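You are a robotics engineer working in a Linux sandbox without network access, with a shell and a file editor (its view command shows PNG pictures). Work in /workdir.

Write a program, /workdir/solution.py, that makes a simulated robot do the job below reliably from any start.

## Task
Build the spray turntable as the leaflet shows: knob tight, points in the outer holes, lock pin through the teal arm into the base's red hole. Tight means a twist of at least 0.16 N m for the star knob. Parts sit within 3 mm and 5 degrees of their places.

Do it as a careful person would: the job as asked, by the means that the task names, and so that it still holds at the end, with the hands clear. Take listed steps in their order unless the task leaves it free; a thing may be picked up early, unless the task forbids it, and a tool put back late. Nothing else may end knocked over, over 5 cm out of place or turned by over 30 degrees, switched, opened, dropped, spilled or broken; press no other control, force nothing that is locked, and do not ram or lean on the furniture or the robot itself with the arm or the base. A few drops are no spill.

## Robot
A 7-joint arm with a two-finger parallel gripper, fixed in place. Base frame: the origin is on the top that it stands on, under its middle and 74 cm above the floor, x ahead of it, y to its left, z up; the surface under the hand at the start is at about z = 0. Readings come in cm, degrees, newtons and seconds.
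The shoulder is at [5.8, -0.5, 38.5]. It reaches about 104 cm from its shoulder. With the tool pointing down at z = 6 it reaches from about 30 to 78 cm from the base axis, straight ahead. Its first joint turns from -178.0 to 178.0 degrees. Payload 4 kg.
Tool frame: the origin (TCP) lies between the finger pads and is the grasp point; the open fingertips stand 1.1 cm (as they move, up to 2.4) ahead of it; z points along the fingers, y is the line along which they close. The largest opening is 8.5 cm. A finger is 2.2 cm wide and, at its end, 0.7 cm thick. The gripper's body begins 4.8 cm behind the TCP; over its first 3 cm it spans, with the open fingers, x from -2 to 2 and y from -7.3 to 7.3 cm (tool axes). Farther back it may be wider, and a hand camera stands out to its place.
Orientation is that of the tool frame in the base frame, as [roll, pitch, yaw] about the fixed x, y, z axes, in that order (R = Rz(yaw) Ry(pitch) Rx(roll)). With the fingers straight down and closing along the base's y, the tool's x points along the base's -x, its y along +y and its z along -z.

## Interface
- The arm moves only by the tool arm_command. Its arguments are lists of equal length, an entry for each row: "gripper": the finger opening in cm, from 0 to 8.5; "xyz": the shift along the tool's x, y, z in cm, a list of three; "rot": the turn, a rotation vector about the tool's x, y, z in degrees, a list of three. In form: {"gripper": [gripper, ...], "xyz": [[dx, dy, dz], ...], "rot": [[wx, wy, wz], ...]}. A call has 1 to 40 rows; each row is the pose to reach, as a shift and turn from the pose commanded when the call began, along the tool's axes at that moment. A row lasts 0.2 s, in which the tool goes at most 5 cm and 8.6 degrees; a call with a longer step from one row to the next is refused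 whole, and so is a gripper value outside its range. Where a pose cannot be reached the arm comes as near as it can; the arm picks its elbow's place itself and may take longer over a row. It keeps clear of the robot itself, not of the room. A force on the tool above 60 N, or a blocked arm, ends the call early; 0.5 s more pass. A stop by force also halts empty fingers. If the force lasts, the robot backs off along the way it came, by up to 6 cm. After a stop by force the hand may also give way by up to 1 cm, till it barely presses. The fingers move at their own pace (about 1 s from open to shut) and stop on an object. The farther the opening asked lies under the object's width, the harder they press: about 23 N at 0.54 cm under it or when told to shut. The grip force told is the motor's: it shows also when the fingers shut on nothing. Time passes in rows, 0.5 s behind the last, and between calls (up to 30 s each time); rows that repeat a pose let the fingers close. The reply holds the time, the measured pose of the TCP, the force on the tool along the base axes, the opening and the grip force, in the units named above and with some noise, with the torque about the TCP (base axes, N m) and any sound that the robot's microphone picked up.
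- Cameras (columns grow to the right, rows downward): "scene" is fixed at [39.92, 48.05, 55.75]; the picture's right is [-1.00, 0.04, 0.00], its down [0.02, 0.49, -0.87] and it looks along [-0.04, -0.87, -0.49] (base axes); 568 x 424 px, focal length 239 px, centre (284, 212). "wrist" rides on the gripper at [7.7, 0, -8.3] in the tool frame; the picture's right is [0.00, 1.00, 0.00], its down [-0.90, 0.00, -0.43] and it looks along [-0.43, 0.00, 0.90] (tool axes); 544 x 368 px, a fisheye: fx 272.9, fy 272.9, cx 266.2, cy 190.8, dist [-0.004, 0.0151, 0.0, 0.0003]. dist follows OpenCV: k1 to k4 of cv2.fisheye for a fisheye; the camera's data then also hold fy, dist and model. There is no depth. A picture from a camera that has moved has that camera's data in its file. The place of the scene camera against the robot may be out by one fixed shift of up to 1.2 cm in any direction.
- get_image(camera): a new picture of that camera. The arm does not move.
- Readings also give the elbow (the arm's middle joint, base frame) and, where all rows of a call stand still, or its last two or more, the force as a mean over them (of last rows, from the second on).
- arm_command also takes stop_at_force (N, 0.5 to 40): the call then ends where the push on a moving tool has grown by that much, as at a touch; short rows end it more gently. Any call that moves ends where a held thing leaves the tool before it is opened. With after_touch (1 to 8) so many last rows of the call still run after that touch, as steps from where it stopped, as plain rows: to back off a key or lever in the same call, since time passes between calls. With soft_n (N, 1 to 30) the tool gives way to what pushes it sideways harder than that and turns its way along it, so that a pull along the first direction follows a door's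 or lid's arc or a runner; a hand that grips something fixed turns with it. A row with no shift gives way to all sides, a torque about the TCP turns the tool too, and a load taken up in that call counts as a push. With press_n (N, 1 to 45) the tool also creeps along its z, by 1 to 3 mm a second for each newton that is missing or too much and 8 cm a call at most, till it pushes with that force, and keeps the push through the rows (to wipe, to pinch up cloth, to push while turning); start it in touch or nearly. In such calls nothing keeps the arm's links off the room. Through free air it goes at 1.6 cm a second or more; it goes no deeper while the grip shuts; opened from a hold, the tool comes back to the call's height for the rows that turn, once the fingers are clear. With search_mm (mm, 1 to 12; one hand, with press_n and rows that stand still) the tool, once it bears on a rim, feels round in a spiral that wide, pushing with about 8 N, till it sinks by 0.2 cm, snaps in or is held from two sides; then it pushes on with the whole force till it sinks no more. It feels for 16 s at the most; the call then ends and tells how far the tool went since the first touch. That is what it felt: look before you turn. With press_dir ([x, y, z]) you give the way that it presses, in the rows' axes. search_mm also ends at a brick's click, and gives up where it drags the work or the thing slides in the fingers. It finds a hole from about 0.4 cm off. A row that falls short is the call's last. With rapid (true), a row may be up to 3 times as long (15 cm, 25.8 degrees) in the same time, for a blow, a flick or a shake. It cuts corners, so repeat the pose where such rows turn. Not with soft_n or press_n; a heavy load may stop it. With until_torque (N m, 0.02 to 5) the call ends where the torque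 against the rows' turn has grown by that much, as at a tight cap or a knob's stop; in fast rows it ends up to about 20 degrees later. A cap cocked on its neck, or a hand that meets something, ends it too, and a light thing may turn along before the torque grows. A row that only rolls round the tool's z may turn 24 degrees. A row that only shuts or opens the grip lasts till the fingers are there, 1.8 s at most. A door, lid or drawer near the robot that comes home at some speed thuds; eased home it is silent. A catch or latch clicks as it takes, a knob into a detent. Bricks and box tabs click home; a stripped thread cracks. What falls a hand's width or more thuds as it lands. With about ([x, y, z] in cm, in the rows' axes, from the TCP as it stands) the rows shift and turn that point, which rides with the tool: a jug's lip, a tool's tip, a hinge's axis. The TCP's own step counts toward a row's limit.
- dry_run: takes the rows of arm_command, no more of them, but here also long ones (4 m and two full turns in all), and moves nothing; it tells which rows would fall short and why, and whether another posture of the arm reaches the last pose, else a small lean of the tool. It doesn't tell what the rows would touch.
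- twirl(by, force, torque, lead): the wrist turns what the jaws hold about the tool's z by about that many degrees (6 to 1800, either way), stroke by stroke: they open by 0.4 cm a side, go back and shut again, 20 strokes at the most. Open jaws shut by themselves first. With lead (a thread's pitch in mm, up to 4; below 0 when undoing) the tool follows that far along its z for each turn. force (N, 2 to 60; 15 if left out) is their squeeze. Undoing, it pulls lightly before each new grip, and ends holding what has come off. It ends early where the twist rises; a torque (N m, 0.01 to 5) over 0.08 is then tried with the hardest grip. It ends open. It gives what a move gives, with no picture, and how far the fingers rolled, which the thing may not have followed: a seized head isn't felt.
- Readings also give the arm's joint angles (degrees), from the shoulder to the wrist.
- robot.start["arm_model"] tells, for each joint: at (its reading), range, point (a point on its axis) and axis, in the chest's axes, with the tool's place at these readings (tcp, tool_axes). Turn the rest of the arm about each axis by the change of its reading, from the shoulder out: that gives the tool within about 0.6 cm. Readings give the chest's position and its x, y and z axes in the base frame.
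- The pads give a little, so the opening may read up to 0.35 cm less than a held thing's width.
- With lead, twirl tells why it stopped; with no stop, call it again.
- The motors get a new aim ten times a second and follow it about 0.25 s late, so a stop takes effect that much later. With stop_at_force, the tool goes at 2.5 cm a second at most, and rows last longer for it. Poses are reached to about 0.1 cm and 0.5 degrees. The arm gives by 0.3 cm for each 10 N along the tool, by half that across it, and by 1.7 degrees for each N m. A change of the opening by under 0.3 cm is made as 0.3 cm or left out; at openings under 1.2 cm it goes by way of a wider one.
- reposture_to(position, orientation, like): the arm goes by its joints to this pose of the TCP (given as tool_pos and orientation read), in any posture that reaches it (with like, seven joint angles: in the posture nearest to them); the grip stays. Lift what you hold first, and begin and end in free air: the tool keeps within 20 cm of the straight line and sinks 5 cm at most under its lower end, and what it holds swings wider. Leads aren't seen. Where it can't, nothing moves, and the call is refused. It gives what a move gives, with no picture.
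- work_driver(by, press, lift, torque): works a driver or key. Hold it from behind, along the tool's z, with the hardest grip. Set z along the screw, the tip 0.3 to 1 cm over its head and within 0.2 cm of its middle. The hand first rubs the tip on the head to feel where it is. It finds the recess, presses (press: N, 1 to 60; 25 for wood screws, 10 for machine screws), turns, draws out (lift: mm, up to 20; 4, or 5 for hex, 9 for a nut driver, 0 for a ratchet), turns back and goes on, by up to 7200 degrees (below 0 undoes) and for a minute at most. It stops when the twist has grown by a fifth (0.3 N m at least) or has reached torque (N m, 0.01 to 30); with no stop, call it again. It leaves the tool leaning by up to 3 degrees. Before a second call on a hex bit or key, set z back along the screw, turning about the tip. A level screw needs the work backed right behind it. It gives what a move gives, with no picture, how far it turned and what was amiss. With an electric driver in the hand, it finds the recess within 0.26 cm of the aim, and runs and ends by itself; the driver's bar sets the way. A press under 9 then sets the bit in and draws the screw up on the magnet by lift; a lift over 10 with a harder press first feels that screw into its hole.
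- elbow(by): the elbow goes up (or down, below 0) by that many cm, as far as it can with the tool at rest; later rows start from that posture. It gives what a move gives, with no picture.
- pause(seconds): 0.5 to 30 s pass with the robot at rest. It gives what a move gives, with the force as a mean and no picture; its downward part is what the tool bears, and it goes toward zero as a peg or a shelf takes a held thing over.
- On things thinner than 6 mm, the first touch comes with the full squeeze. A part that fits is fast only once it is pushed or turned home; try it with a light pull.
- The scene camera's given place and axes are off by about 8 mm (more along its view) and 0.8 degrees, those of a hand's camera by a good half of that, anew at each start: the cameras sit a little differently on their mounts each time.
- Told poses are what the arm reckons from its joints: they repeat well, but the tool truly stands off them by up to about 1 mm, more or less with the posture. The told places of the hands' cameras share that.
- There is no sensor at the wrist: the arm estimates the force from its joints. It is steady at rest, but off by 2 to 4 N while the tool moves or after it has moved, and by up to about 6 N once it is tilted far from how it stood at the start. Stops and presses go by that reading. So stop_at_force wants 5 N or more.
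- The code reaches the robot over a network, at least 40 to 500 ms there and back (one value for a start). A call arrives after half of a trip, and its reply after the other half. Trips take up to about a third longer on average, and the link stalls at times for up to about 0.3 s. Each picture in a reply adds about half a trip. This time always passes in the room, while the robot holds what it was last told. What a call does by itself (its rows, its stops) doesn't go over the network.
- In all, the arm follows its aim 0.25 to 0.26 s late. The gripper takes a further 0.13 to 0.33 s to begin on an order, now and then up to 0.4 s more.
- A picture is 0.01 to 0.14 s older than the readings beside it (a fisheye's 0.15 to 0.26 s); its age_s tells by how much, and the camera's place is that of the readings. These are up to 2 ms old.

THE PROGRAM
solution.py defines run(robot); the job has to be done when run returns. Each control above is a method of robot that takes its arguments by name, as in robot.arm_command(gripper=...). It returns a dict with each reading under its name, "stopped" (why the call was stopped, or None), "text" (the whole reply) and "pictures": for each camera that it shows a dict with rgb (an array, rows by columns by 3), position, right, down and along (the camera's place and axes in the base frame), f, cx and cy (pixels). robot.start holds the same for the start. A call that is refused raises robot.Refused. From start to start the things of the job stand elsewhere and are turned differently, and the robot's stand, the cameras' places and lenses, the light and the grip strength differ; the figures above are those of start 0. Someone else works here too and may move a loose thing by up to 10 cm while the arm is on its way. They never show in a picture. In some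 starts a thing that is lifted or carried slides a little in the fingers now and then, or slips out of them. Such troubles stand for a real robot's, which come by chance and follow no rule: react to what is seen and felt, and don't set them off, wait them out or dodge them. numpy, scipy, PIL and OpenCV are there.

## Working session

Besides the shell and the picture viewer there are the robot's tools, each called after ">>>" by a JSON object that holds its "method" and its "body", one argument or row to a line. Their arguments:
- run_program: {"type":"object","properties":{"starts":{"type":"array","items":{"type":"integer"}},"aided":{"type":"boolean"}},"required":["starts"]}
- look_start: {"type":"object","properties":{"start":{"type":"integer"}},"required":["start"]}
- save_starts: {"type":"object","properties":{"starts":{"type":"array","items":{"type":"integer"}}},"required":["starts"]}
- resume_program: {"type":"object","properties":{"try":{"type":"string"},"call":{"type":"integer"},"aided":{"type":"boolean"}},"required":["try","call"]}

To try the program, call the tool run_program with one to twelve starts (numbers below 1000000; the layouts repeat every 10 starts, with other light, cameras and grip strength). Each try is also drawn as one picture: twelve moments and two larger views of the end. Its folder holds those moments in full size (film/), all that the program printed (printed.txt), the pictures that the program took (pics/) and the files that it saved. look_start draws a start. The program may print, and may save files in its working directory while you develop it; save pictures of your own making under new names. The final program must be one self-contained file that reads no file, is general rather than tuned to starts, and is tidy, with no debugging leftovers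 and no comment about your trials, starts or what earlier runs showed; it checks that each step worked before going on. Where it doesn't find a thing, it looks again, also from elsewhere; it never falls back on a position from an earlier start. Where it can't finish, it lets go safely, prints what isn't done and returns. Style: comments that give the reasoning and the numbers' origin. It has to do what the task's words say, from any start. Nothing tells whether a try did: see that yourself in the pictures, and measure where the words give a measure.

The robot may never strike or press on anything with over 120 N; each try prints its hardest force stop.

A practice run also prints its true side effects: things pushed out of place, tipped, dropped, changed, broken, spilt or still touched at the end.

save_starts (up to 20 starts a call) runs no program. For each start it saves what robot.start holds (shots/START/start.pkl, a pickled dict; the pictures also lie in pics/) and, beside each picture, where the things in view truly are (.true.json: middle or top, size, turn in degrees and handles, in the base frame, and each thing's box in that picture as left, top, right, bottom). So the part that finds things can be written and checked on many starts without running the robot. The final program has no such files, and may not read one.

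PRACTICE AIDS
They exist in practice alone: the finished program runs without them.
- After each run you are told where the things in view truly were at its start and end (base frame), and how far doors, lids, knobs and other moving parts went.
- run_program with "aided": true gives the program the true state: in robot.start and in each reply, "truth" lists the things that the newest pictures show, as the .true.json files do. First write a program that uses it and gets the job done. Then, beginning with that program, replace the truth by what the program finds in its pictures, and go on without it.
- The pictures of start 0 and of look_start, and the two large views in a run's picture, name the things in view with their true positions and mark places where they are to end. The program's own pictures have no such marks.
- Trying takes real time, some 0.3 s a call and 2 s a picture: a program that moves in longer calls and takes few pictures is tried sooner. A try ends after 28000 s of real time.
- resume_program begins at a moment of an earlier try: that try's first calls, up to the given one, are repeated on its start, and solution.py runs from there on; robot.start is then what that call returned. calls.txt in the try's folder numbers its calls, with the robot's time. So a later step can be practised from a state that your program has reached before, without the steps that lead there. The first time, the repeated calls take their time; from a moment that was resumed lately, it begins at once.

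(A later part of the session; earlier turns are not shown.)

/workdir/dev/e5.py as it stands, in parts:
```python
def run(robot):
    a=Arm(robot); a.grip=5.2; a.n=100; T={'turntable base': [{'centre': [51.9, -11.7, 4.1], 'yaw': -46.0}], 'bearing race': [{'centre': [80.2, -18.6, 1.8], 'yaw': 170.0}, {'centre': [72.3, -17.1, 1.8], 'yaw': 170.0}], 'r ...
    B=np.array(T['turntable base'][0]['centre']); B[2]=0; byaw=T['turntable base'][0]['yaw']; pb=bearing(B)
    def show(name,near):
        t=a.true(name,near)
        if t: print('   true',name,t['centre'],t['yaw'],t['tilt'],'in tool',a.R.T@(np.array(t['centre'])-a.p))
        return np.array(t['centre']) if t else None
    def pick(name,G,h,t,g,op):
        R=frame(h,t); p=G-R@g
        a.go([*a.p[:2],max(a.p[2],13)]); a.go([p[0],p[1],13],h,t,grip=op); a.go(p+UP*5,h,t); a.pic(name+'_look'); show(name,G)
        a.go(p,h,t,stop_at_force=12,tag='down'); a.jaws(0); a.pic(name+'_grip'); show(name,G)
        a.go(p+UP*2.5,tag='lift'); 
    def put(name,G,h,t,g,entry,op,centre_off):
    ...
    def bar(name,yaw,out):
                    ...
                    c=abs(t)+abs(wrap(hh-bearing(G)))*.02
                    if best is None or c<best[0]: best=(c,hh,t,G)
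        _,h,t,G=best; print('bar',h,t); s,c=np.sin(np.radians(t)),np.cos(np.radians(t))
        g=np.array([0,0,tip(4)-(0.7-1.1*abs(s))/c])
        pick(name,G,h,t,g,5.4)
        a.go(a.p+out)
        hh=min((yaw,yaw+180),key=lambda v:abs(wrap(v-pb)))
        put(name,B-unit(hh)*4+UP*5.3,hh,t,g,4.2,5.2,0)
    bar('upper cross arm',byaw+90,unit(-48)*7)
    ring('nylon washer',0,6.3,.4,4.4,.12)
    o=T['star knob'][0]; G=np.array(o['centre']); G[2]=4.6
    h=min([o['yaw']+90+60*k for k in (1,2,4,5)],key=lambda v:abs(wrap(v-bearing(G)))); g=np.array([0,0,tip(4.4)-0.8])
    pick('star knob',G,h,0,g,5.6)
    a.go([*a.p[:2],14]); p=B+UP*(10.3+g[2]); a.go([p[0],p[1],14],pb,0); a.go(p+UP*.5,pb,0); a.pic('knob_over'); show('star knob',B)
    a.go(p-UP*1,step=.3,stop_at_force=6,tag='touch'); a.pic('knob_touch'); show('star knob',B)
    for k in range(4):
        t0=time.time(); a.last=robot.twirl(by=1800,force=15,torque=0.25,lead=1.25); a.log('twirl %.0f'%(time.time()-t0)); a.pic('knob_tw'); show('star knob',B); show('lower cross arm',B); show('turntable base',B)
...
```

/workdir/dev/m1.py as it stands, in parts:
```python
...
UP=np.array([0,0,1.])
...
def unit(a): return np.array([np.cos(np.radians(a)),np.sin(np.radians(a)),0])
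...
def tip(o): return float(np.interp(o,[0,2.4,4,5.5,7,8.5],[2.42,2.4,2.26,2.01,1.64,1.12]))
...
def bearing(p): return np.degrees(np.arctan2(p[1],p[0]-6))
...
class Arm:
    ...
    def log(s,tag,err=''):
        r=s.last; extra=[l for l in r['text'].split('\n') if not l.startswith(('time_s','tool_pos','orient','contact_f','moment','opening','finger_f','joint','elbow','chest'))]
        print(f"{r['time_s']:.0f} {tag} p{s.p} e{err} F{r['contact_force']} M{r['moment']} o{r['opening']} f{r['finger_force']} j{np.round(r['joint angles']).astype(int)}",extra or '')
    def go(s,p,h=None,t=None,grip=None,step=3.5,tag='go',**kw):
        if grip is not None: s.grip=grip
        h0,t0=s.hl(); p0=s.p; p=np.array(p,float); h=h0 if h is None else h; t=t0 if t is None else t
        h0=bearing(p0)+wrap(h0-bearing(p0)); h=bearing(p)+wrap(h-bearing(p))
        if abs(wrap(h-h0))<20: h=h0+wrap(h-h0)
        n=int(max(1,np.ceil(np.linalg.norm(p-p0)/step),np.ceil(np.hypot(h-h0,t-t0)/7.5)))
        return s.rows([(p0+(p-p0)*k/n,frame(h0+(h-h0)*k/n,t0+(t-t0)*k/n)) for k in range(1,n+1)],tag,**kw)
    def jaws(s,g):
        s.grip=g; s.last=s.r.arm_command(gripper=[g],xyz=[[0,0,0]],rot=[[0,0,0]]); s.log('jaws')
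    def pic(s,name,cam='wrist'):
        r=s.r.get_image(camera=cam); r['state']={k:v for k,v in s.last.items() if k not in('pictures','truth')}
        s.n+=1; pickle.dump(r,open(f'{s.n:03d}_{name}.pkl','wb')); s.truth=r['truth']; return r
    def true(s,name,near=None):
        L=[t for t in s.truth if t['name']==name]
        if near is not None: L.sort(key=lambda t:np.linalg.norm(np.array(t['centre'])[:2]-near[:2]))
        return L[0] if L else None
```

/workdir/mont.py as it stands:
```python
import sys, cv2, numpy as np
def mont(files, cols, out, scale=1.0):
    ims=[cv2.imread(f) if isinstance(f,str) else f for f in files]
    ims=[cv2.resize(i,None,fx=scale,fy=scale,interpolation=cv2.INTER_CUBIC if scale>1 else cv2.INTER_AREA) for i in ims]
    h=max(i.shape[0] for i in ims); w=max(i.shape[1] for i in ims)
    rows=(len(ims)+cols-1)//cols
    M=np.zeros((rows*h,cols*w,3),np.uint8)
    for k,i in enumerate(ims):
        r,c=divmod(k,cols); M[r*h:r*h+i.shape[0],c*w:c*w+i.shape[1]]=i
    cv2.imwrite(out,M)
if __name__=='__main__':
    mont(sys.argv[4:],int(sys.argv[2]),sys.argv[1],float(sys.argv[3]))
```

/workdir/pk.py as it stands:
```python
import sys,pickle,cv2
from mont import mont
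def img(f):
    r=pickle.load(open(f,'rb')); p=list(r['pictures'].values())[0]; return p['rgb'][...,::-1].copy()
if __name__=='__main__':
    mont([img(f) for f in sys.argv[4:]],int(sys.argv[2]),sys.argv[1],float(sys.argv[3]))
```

```bash
cd /workdir; grep -v " go p" $(ls -d runs/* | tail -1)/printed.txt | sed -e "s/\['mean force[^]]*\]'\]//; s/the force on the tool changed by as much as was asked; the commanded pose now lies on the row's line, as far along as the tool got/FORCE/" | cut -c1-420 | head -60
```

```text
bar 132.0 16.0
   true upper cross arm [22.6, 0.9, 0.9] 132.0 0 in tool [ 2.36 -0.01  7.71]
124 down p[25.68 -2.55  2.66] e[ 0.06 -0.1  -0.02] F[1.3, -1.2, -2.3] M[0.3, 0.25, 0.19] o5.24 f0.1 j[-37  58 -24 138  86  13  66] 
126 jaws p[25.7  -2.55  2.69] e F[1.6, -1.2, -2.5] M[0.34, 0.3, 0.2] o4.0 f22.7 j[-37  58 -24 138  86  13  66] 
   true upper cross arm [22.6, 0.9, 0.9] 132.0 0 in tool [3.97 0.02 3.  ]
127 lift p[25.6  -2.49  5.18] e[-0.02 -0.04  0.  ] F[1.8, -2.7, -2.8] M[0.48, 0.26, 0.09] o4.0 f22.8 j[-42  55 -31 139  75  19  75] 
   true upper cross arm [52.0, -11.7, 9.5] 44.0 0 in tool [3.9  0.09 2.97]
137 insert p[ 48.64 -14.97   8.83] e[-0.02 -0.14  1.75] F[0.1, 0.0, -2.9] M[0.07, 0.01, 0.17] o4.0 f22.9 j[-51  51 -31 112  26  19  50] ["stopped in row 8: FORCE"]
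141 search p[ 48.6  -14.93   7.  ] e F[2.4, -1.2, 0.2] M[0.2, 0.22, 0.26] o4.0 f22.5 j[-51  54 -31 111  27  17  51] ['mean force: [0.45, -1.52, 1.95]', 'the tool went since the first touch: [-0.08, -0.01, -1.41]', 'stopped in row 5: it sank and bears again, or is held from two sides; the commanded pose is now the measured one']
   true upper cross arm [51.9, -11.7, 5.5] 44.0 3 in tool [3.97 0.01 2.79]
143 jaws p[ 48.6  -14.93   7.  ] e F[2.0, -1.3, -0.4] M[0.21, 0.23, 0.29] o5.24 f0.1 j[-51  54 -31 111  27  17  51] 
   true upper cross arm [51.9, -11.7, 5.4] 44.0 0 in tool [2.15 0.02 8.63]
ring nylon washer 260.0 0.0
   true nylon washer [71.0, -24.2, 1.8] 170.0 0 in tool [ 0.02 -0.02  6.94]
156 down p[ 71.04 -24.23   3.64] e[ 0.04 -0.03 -0.03] F[0.3, 0.1, -1.1] M[0.16, 0.04, 0.15] o5.64 f0.0 j[-16  77  17  39 -18  66 -73] 
157 jaws p[ 71.03 -24.21   3.66] e F[0.2, 0.2, -1.1] M[0.15, 0.03, 0.15] o4.39 f23.0 j[-16  77  17  39 -18  66 -73] 
   true nylon washer [71.0, -24.2, 1.8] 170.0 1 in tool [0.01 0.03 1.86]
159 lift p[ 70.9  -24.17   6.04] e[-0.1   0.03 -0.13] F[1.4, -0.3, -1.0] M[0.12, 0.2, 0.18] o4.39 f22.0 j[-16  75  17  40 -18  67 -73] 
   true nylon washer [51.9, -11.7, 8.6] -105.0 1 in tool [-0.03 -0.01  1.77]
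167 insert p[ 51.86 -11.68   8.62] e[-0.04  0.02  0.05] F[-0.2, -0.5, -1.1] M[0.08, -0.1, 0.17] o4.39 f23.0 j[-16  48  -3 102   4  30  -3] 
   true nylon washer [51.9, -11.7, 6.8] -105.0 1 in tool [0.04 0.01 1.82]
169 jaws p[ 51.86 -11.69   8.6 ] e F[-0.5, -0.3, -1.5] M[0.18, -0.04, 0.07] o5.2 f0.1 j[-16  48  -3 101   4  30  -3] 
   true nylon washer [51.9, -11.7, 6.5] -104.0 0 in tool [0.05 0.05 8.17]
   true star knob [38.2, 13.1, 3.8] 150.0 0 in tool [-0.03 -0.04  7.21]
180 down p[38.23 13.09  5.95] e[ 0.03 -0.01 -0.04] F[1.0, -1.0, -0.2] M[0.23, 0.06, 0.19] o5.6 f0.1 j[ 21  46  -1 126   4   8 -25] 
182 jaws p[38.19 13.11  6.  ] e F[1.8, -0.8, -1.2] M[0.16, 0.16, 0.04] o4.68 f23.2 j[ 21  45  -1 126   3   9 -25] 
   true star knob [38.2, 13.1, 3.8] 150.0 0 in tool [0.01 0.01 2.2 ]
183 lift p[38.21 13.08  8.46] e[ 0.01 -0.02 -0.03] F[2.0, 0.3, -2.1] M[0.01, 0.24, 0.06] o4.68 f22.7 j[ 21  41  -1 126   3  13 -25] 
   true star knob [51.9, -11.8, 10.0] 136.0 0 in tool [0.04 0.01 2.17]
191 touch p[ 51.89 -11.7   11.17] e[-0.01  0.    0.48] F[-0.4, 0.1, -0.6] M[0.0, -0.02, 0.12] o4.68 f22.7 j[-17  45  -3 101   4  34  -3] ["stopped in row 5: FORCE"]
   true star knob [51.9, -11.7, 9.0] 136.0 0 in tool [-0.    0.01  2.17]
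258 twirl 119 p[ 51.93 -11.7   10.89] e F[0.7, 0.5, -1.5] M[0.0, 0.09, 0.03] o6.96 f0.1 j[  17   56   53  102  -56   53 -164] ['mean force: [0.72, 0.53, -1.51]', 'fingers rolled: 930.0', 'strokes: 6']
   true star knob [51.9, -11.7, 8.7] -75.0 0 in tool [ 0.01 -0.    2.19]
   true lower cross arm [51.9, -11.7, 5.4] 134.0 0 in tool [0.   0.03 5.49]
   true turntable base [51.9, -11.7, 4.1] -46.0 0 in tool [-0.    0.04  6.79]
321 twirl 106 p[ 51.92 -11.74  10.65] e F[-0.6, -1.1, -1.9] M[0.21, -0.08, 0.02] o6.96 f0.1 j[  17   56   52  103  -57   51 -162] ['mean force: [-0.62, -1.19, -1.85]', 'fingers rolled: 720.0', 'strokes: 5']
   true star knob [51.9, -11.7, 8.4] -74.0 0 in tool [ 0.05 -0.    2.25]
   true lower cross arm [51.9, -11.7, 5.4] 134.0 0 in tool [ 0.06 -0.02  5.25]
   true turntable base [51.9, -11.7, 4.1] -46.0 0 in tool [ 0.07 -0.03  6.55]
378 twirl 98 p[ 51.92 -11.73  10.55] e F[1.0, -0.7, -0.7] M[0.07, 0.07, 0.08] o6.96 f0.0 j[  5  49  31 102 -38  40 -85] ['mean force: [1.07, -0.69, -0.7]', 'fingers rolled: 501.0', 'strokes: 5', 'stopped: the twist at the wrist rose to the torque asked for']
   true star knob [51.9, -11.7, 8.2] 140.0 0 in tool [-0.    0.04  2.35]
   true lower cross arm [51.9, -11.7, 5.4] 134.0 0 in tool [-0.    0.04  5.15]
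   true turntable base [51.9, -11.7, 4.1] -46.0 0 in tool [0.   0.05 6.45]
   true lock pin [35.2, 8.0, 4.4] 150.0 0 in tool [0.06 0.05 9.04]
390 down p[35.18  7.97  8.53] e[-0.02 -0.03  0.03] F[1.0, 2.7, -0.3] M[-0.4, 0.13, 0.16] o3.16 f0.1 j[ 16  40   2 134 -13   6 -32] 
391 jaws p[35.21  7.99  8.57] e F[0.4, 2.0, 0.0] M[-0.26, 0.01, 0.05] o1.79 f23.4 j[ 17  40   3 134 -13   6 -32] 
   true lock pin [35.2, 8.0, 4.4] 150.0 0 in tool [-0.02 -0.03  4.17]
393 lift p[35.16  7.95 11.08] e[-0.04 -0.05  0.08] F[0.5, 0.7, -1.9] M[0.0, 0.03, -0.01] o1.79 f23.1 j[ 18  35   4 134 -13  11 -32] 
   true lock pin [54.4, -14.2, 12.0] 113.0 59 in tool [-2.    0.01  3.06]
403 insert p[ 55.73 -15.82   8.84] e[ 0.01 -0.16  0.04] F[1.3, -2.6, 4.8] M[0.28, 0.23, 0.19] o1.76 f22.6 j[-11  52  10  92 -13  38 -18] 
   true lock pin [54.6, -14.6, 8.7] -27.0 123 in tool [-1.66 -0.03  0.13]
405 jaws p[ 55.66 -15.62   8.64] e F[0.3, -2.3, 1.1] M[0.31, -0.04, 0.16] o2.83 f0.0 j[-11  52  10  91 -13  38 -18] 
   true lock pin [54.4, -14.4, 8.9] -26.0 123 in tool [-1.72  0.03  5.84]
   true painting point [47.8, 7.6, 3.7] 150.0 0 in tool [-0.04 -0.01  6.26]
415 down p[47.84  7.69  4.95] e[0.04 0.09 0.  ] F[1.8, 0.5, -2.4] M[0.04, 0.17, 0.05] o3.64 f0.0 j[ 14  50   6 111 -13  20 -29] 
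417 jaws p[47.84  7.65  5.04] e F[1.2, -0.1, -2.1] M[0.03, 0.14, -0.08] o2.41 f22.6 j[ 14  50   6 111 -13  20 -29] 
   true painting point [47.8, 7.7, 3.7] 150.0 0 in tool [-0.06 -0.03  1.34]
418 lift p[47.75  7.59  7.42] e[-0.05 -0.01 -0.03] F[0.6, -0.5, -1.4] M[0.2, 0.05, -0.08] o2.41 f22.4 j[ 15  46   6 111 -12  23 -29] 
   true painting point [62.3, -22.5, 9.6] 158.0 1 in tool [-0.12  0.02  1.45]
428 insert p[ 62.34 -22.49   9.55] e[0.02 0.   0.7 ] F[1.5, -0.3, 1.5] M[0.19, 0.17, 0.13] o2.41 f22.9 j[-19  59   5  70  -5  52   4] ["stopped in row 5: FORCE"]
```

```bash
cd /workdir; ls runs/006_start0/*.pkl runs/007_start0/*.pkl | xargs -n1 basename | tr '\n' ' '; A=runs/006_start0; B=runs/007_start0
python3 pk.py v/a.png 3 1.15 $A/001*.pkl $A/002*.pkl $A/003*.pkl $A/004*.pkl $A/006*.pkl $A/007*.pkl $A/009*.pkl $A/011*.pkl $A/014*.pkl $A/016*.pkl $A/017*.pkl $A/019*.pkl
```

```text
001_survey.pkl 002_bearing race_look.pkl 003_bearing race_grip.pkl 004_bearing race_over.pkl 005_bearing race_in.pkl 006_bearing race_done.pkl 007_roller cage_look.pkl 008_roller cage_grip.pkl 009_roller cage_over.pkl 010_roller cage_in.pkl 011_roller cage_done.pkl 012_bearing race_look.pkl 013_bearing race_grip.pkl 014_bearing race_over.pkl 015_bearing race_in.pkl 016_bearing race_done.pkl 017_lower cross arm_look.pkl 018_lower cross arm_grip.pkl 019_lower cross arm_over.pkl 020_lower cross arm_in.pkl 021_lower cross arm_done.pkl 101_upper cross arm_look.pkl 102_upper cross arm_grip.pkl 103_upper cross arm_over.pkl 104_upper cross arm_in.pkl 105_upper cross arm_done.pkl 106_nylon washer_look.pkl 107_nylon washer_grip.pkl 108_nylon washer_over.pkl 109_nylon washer_in.pkl 110_nylon washer_done.pkl 111_star knob_look.pkl 112_star knob_grip.pkl 113_knob_over.pkl 114_knob_touch.pkl 115_knob_tw.pkl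 116_knob_tw.pkl 117_knob_tw.pkl 118_knob_done.pkl 119_lock pin_look.pkl 120_lock pin_grip.pkl 121_lock pin_over.pkl 122_lock pin_in.pkl 123_lock pin_done.pkl 124_painting point_look.pkl 125_painting point_grip.pkl 126_painting point_over.pkl 127_painting point_in.pkl 128_painting point_done.pkl 129_painting point_look.pkl 130_painting point_grip.pkl 131_painting point_over.pkl 132_painting point_in.pkl 133_painting point_done.pkl 134_painting point_look.pkl 135_painting point_grip.pkl 136_painting point_over.pkl 137_painting point_in.pkl 138_painting point_done.pkl 139_painting point_look.pkl 140_painting point_grip.pkl 141_painting point_over.pkl 142_painting point_in.pkl 143_painting point_done.pkl 144_end.pkl 
```

View /workdir/v/a.png

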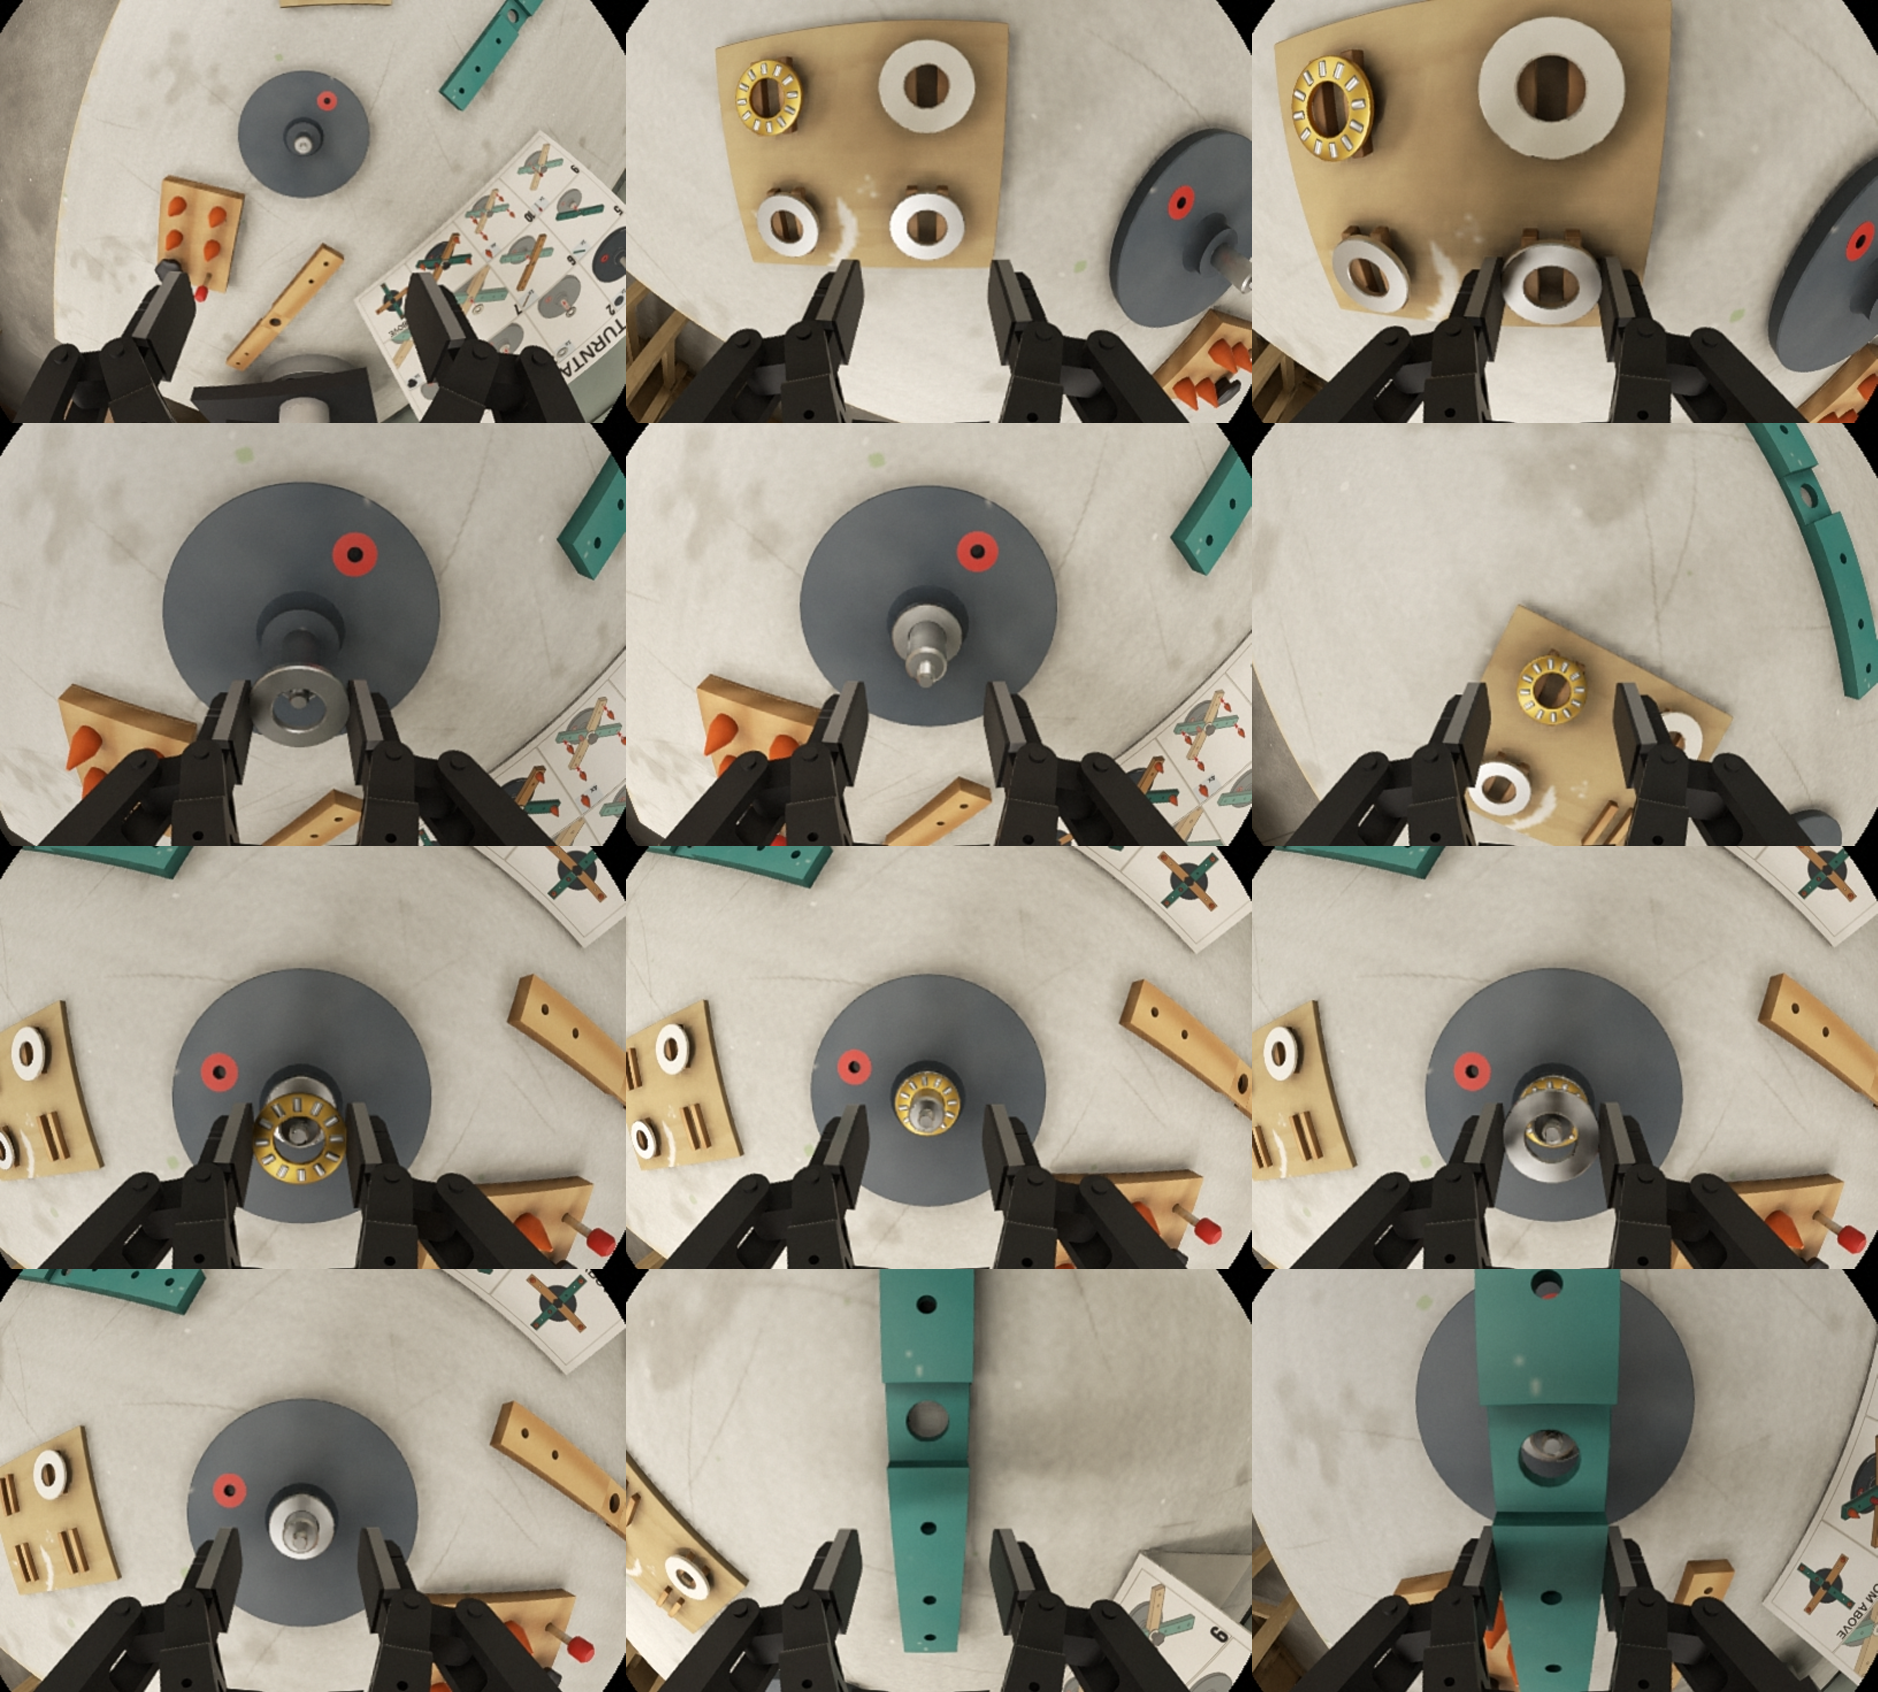

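```bash
cd /workdir; B=runs/007_start0
python3 pk.py v/a.png 3 1.15 $B/101*.pkl $B/103*.pkl $B/105*.pkl $B/108*.pkl $B/110*.pkl $B/111*.pkl $B/113*.pkl $B/118*.pkl $B/119*.pkl $B/120*.pkl $B/126*.pkl $B/144*.pkl
```

```text
(no output)
```

View /workdir/v/a.png

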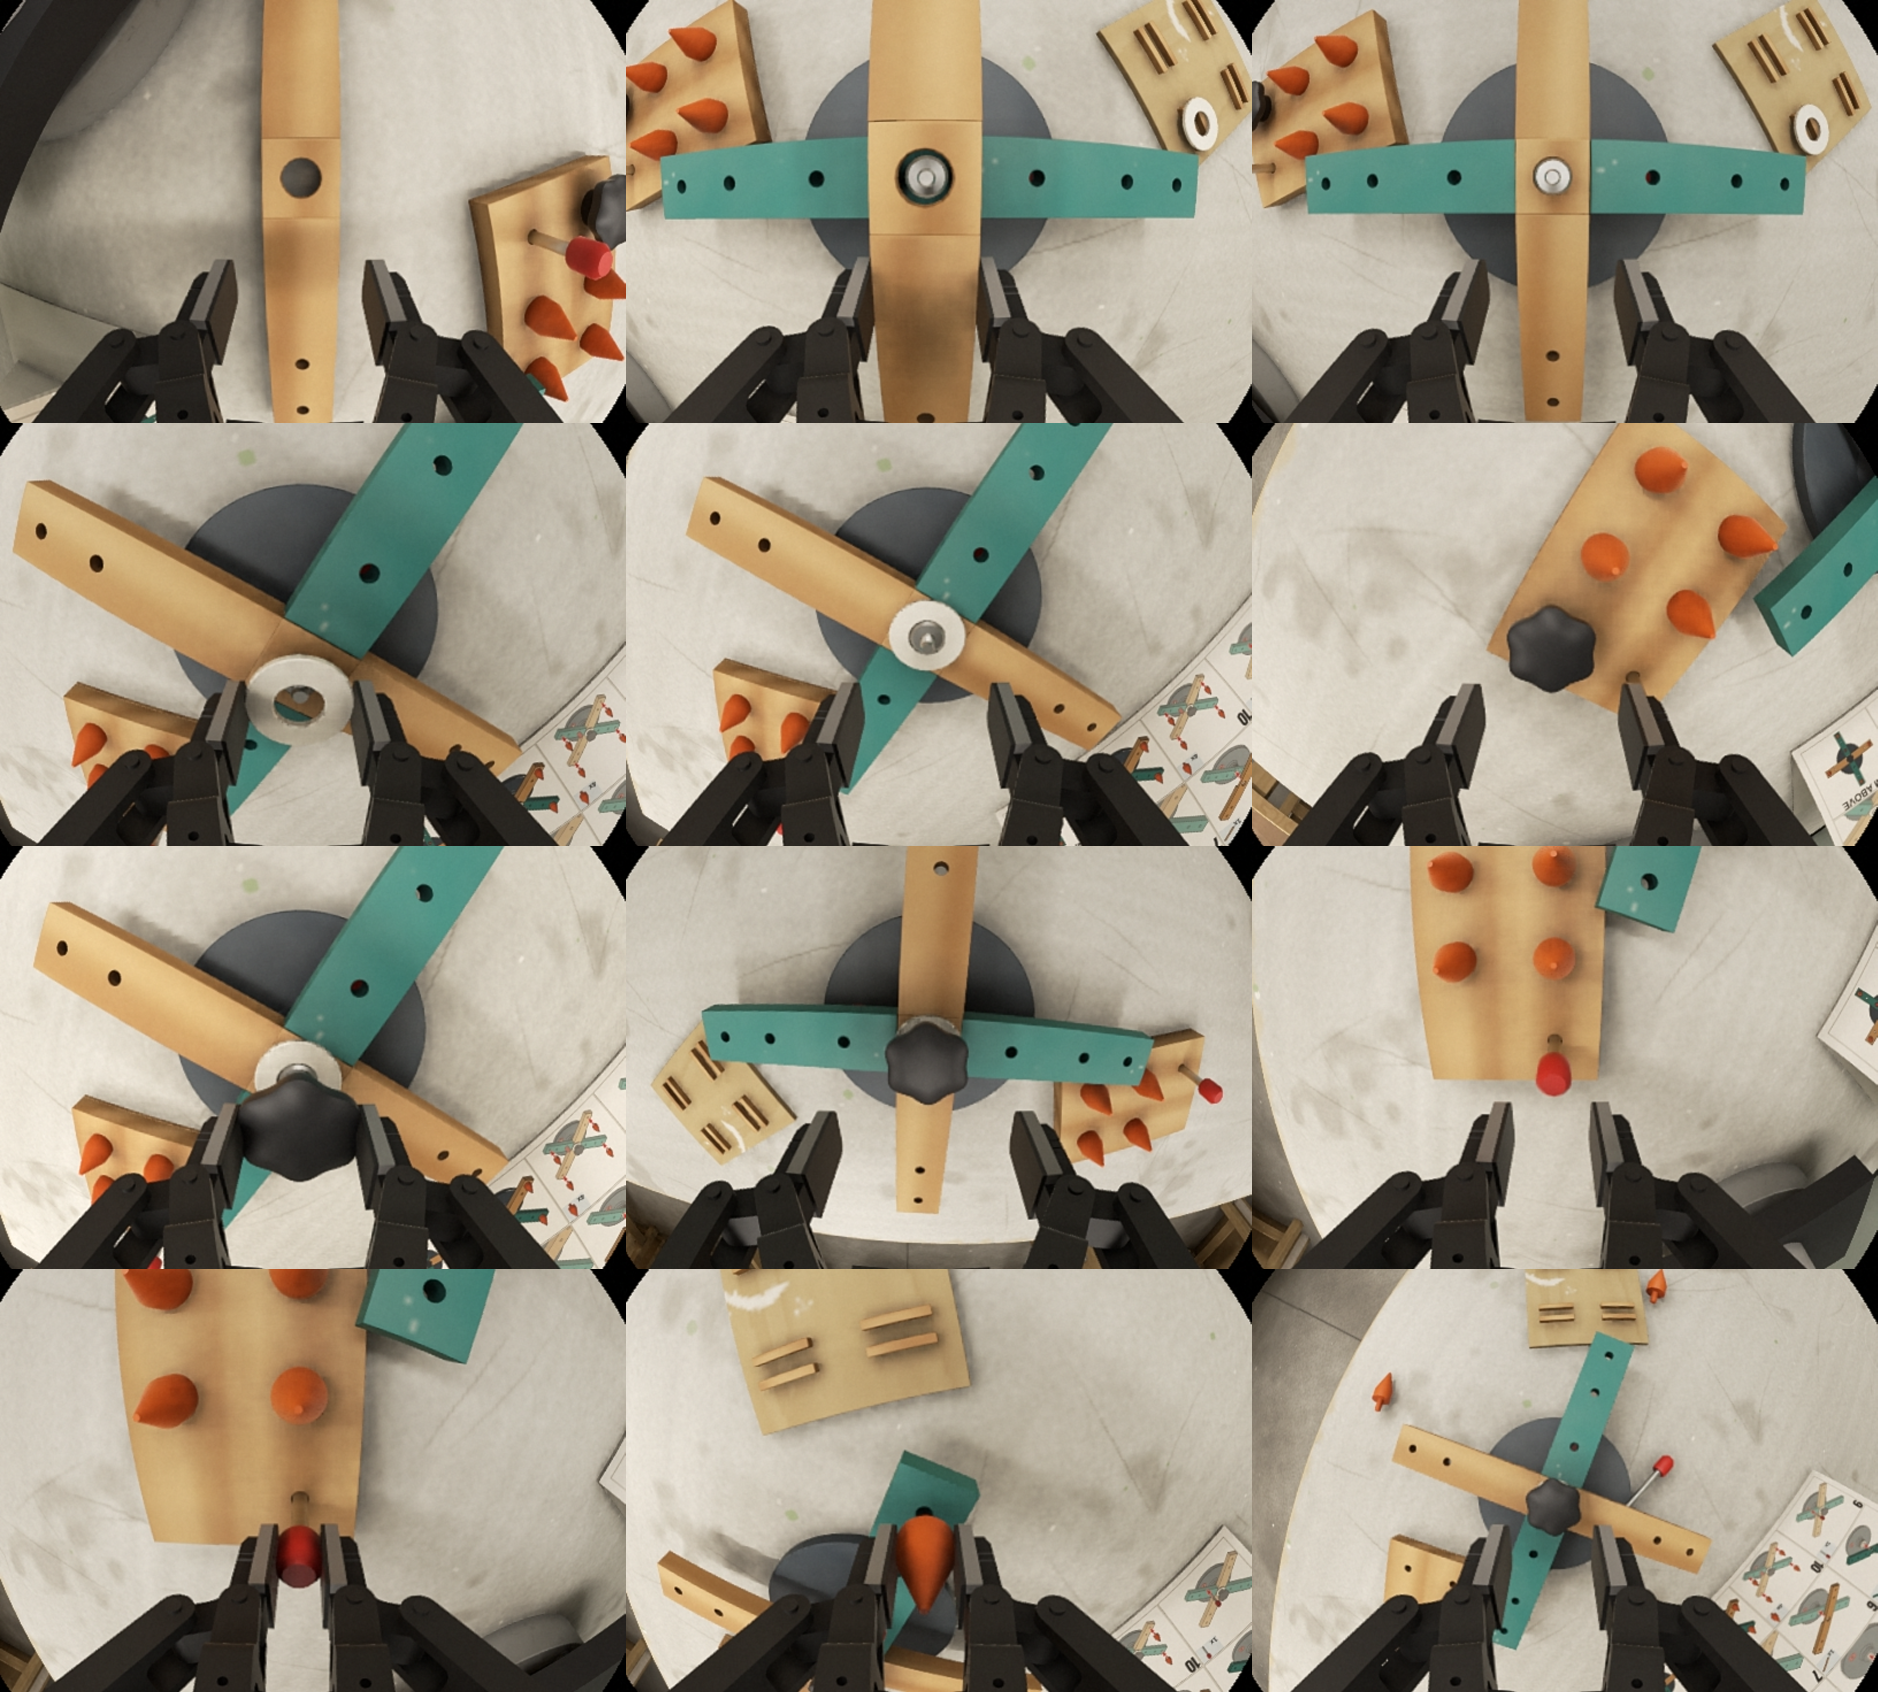

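```bash
cd /workdir; grep -n -B6 -m1 twirl runs/007_start0/calls.txt; python3 - <<'EOF'
s=open('dev/e5.py').read()
i=s.index("    bar('upper cross arm'"); 
s=s[:i].replace("a.grip=5.2","a.grip=0")+'''
    a.truth=robot.start['truth']; a.log('start')
    p=a.p; a.go([51.9,-11.7,p[2]],pb+125,0)
    a.go([51.9,-11.7,10.5],step=.3,stop_at_force=6,tag='touch'); a.pic('knob_touch'); show('star knob',B)
    def roll(by,rate=22.,sink=0,**kw):
        n=int(np.ceil(abs(by)/rate))
        a.last=robot.arm_command(gripper=[a.grip]*n,xyz=[[0,0,sink*k/n] for k in range(1,n+1)],rot=[[0,0,by*k/n] for k in range(1,n+1)],**kw); a.truth=a.last['truth']; a.log('roll %g'%by)
    t0=time.time()
    for k in range(7):
        roll(250,sink=0.125*250/360+0.02,until_torque=0.3)
        a.jaws(5.5); roll(-250); a.jaws(0)
        if k in (0,6): a.pic('k'); show('star knob',B); show('turntable base',B)
    print('real',time.time()-t0)
    a.last=robot.twirl(by=900,force=15,torque=0.25,lead=1.25); a.log('twirl'); print('real',time.time()-t0); a.pic('k'); show('star knob',B); show('turntable base',B); show('lower cross arm',B)
    a.grip=5.5; a.go(a.p,pb,0); a.jaws(0); a.pic('k'); show('star knob',B)
    for k in range(12):
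        roll(0.4 if k<6 else 2); 
        if k%3==2: a.pic('k'); show('star knob',B); show('turntable base',B)
    a.jaws(5.5); a.go(a.p+UP*6); a.pic('knob_done'); show('lower cross arm',B); show('turntable base',B)
    byaw=a.true('turntable base')['yaw']
    a.go(B+unit(byaw)*5.5+UP*13,byaw+90,-20); a.pic('redview')
    o=T['lock pin'][0]; G=np.array(o['centre']); G[2]=7.1; g=np.array([0,0,tip(1.8)-1.0]); hb=o['yaw']+180
    a.go([*a.p[:2],15],None,0)
    pick('lock pin',G,hb,0,g,3.2); a.go([*a.p[:2],19.5]); H=B+unit(byaw)*5.5; a.go(H+UP*19.5,byaw+90,0); a.pic('pinhigh')
    put('lock pin',H+UP*7.4,byaw+90,0,g,6.2,2.8,0)
    a.go(B+unit(byaw)*5.5+UP*13,byaw+90,-20); a.pic('redview'); a.go([*a.p[:2],15],None,0)
    for k,o in enumerate(T['painting point']):
        G=np.array(o['centre']); G[2]=3.0; g=np.array([0,0,tip(2.4)-0.45]); t=(0,0,-15,0)[k]
        if t: g=np.array([0,0,tip(2.4)-0.25])
        a.go([*a.p[:2],15]); a.go([*G[:2],15],hb,t)
        pick('painting point',G,hb,t,g,3.6); a.go([*a.p[:2],15])
        H=B+unit(byaw+90*k)*15; a.go(H+UP*15,bearing(H),t); a.pic('pointhigh')
        put('painting point',H+UP*6.9+unit(0)*(0,0.1,0,0.2)[k],bearing(H),t,g,2.0,3.4,0)
    a.go(B+UP*25,pb,20); a.pic('end')
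'''
open('dev/e6.py','w').write(s)
EOF
cat dev/m1.py dev/e6.py > solution.py; cat > lg.sh <<'EOF'
#!/bin/bash
grep -v " go p" ${1:-$(ls -d runs/* | tail -1)}/printed.txt | sed -e "s/'mean force[^]]*\]',\? \?//; s/the force on the tool changed by as much as was asked; the commanded pose now lies on the row's line, as far along as the tool got/FORCE/; s/; the commanded pose is now the measured one//; s/ \[\]$//" | cut -c1-300
EOF
chmod +x lg.sh
```

```text
115-115 184.4 s arm_command
116-116 187.1 s arm_command
117-117 188.1 s arm_command
118-118 188.6 s get_image
119-119 190.8 s arm_command
120-120 191.2 s get_image
121:121 258.4 s twirl
```

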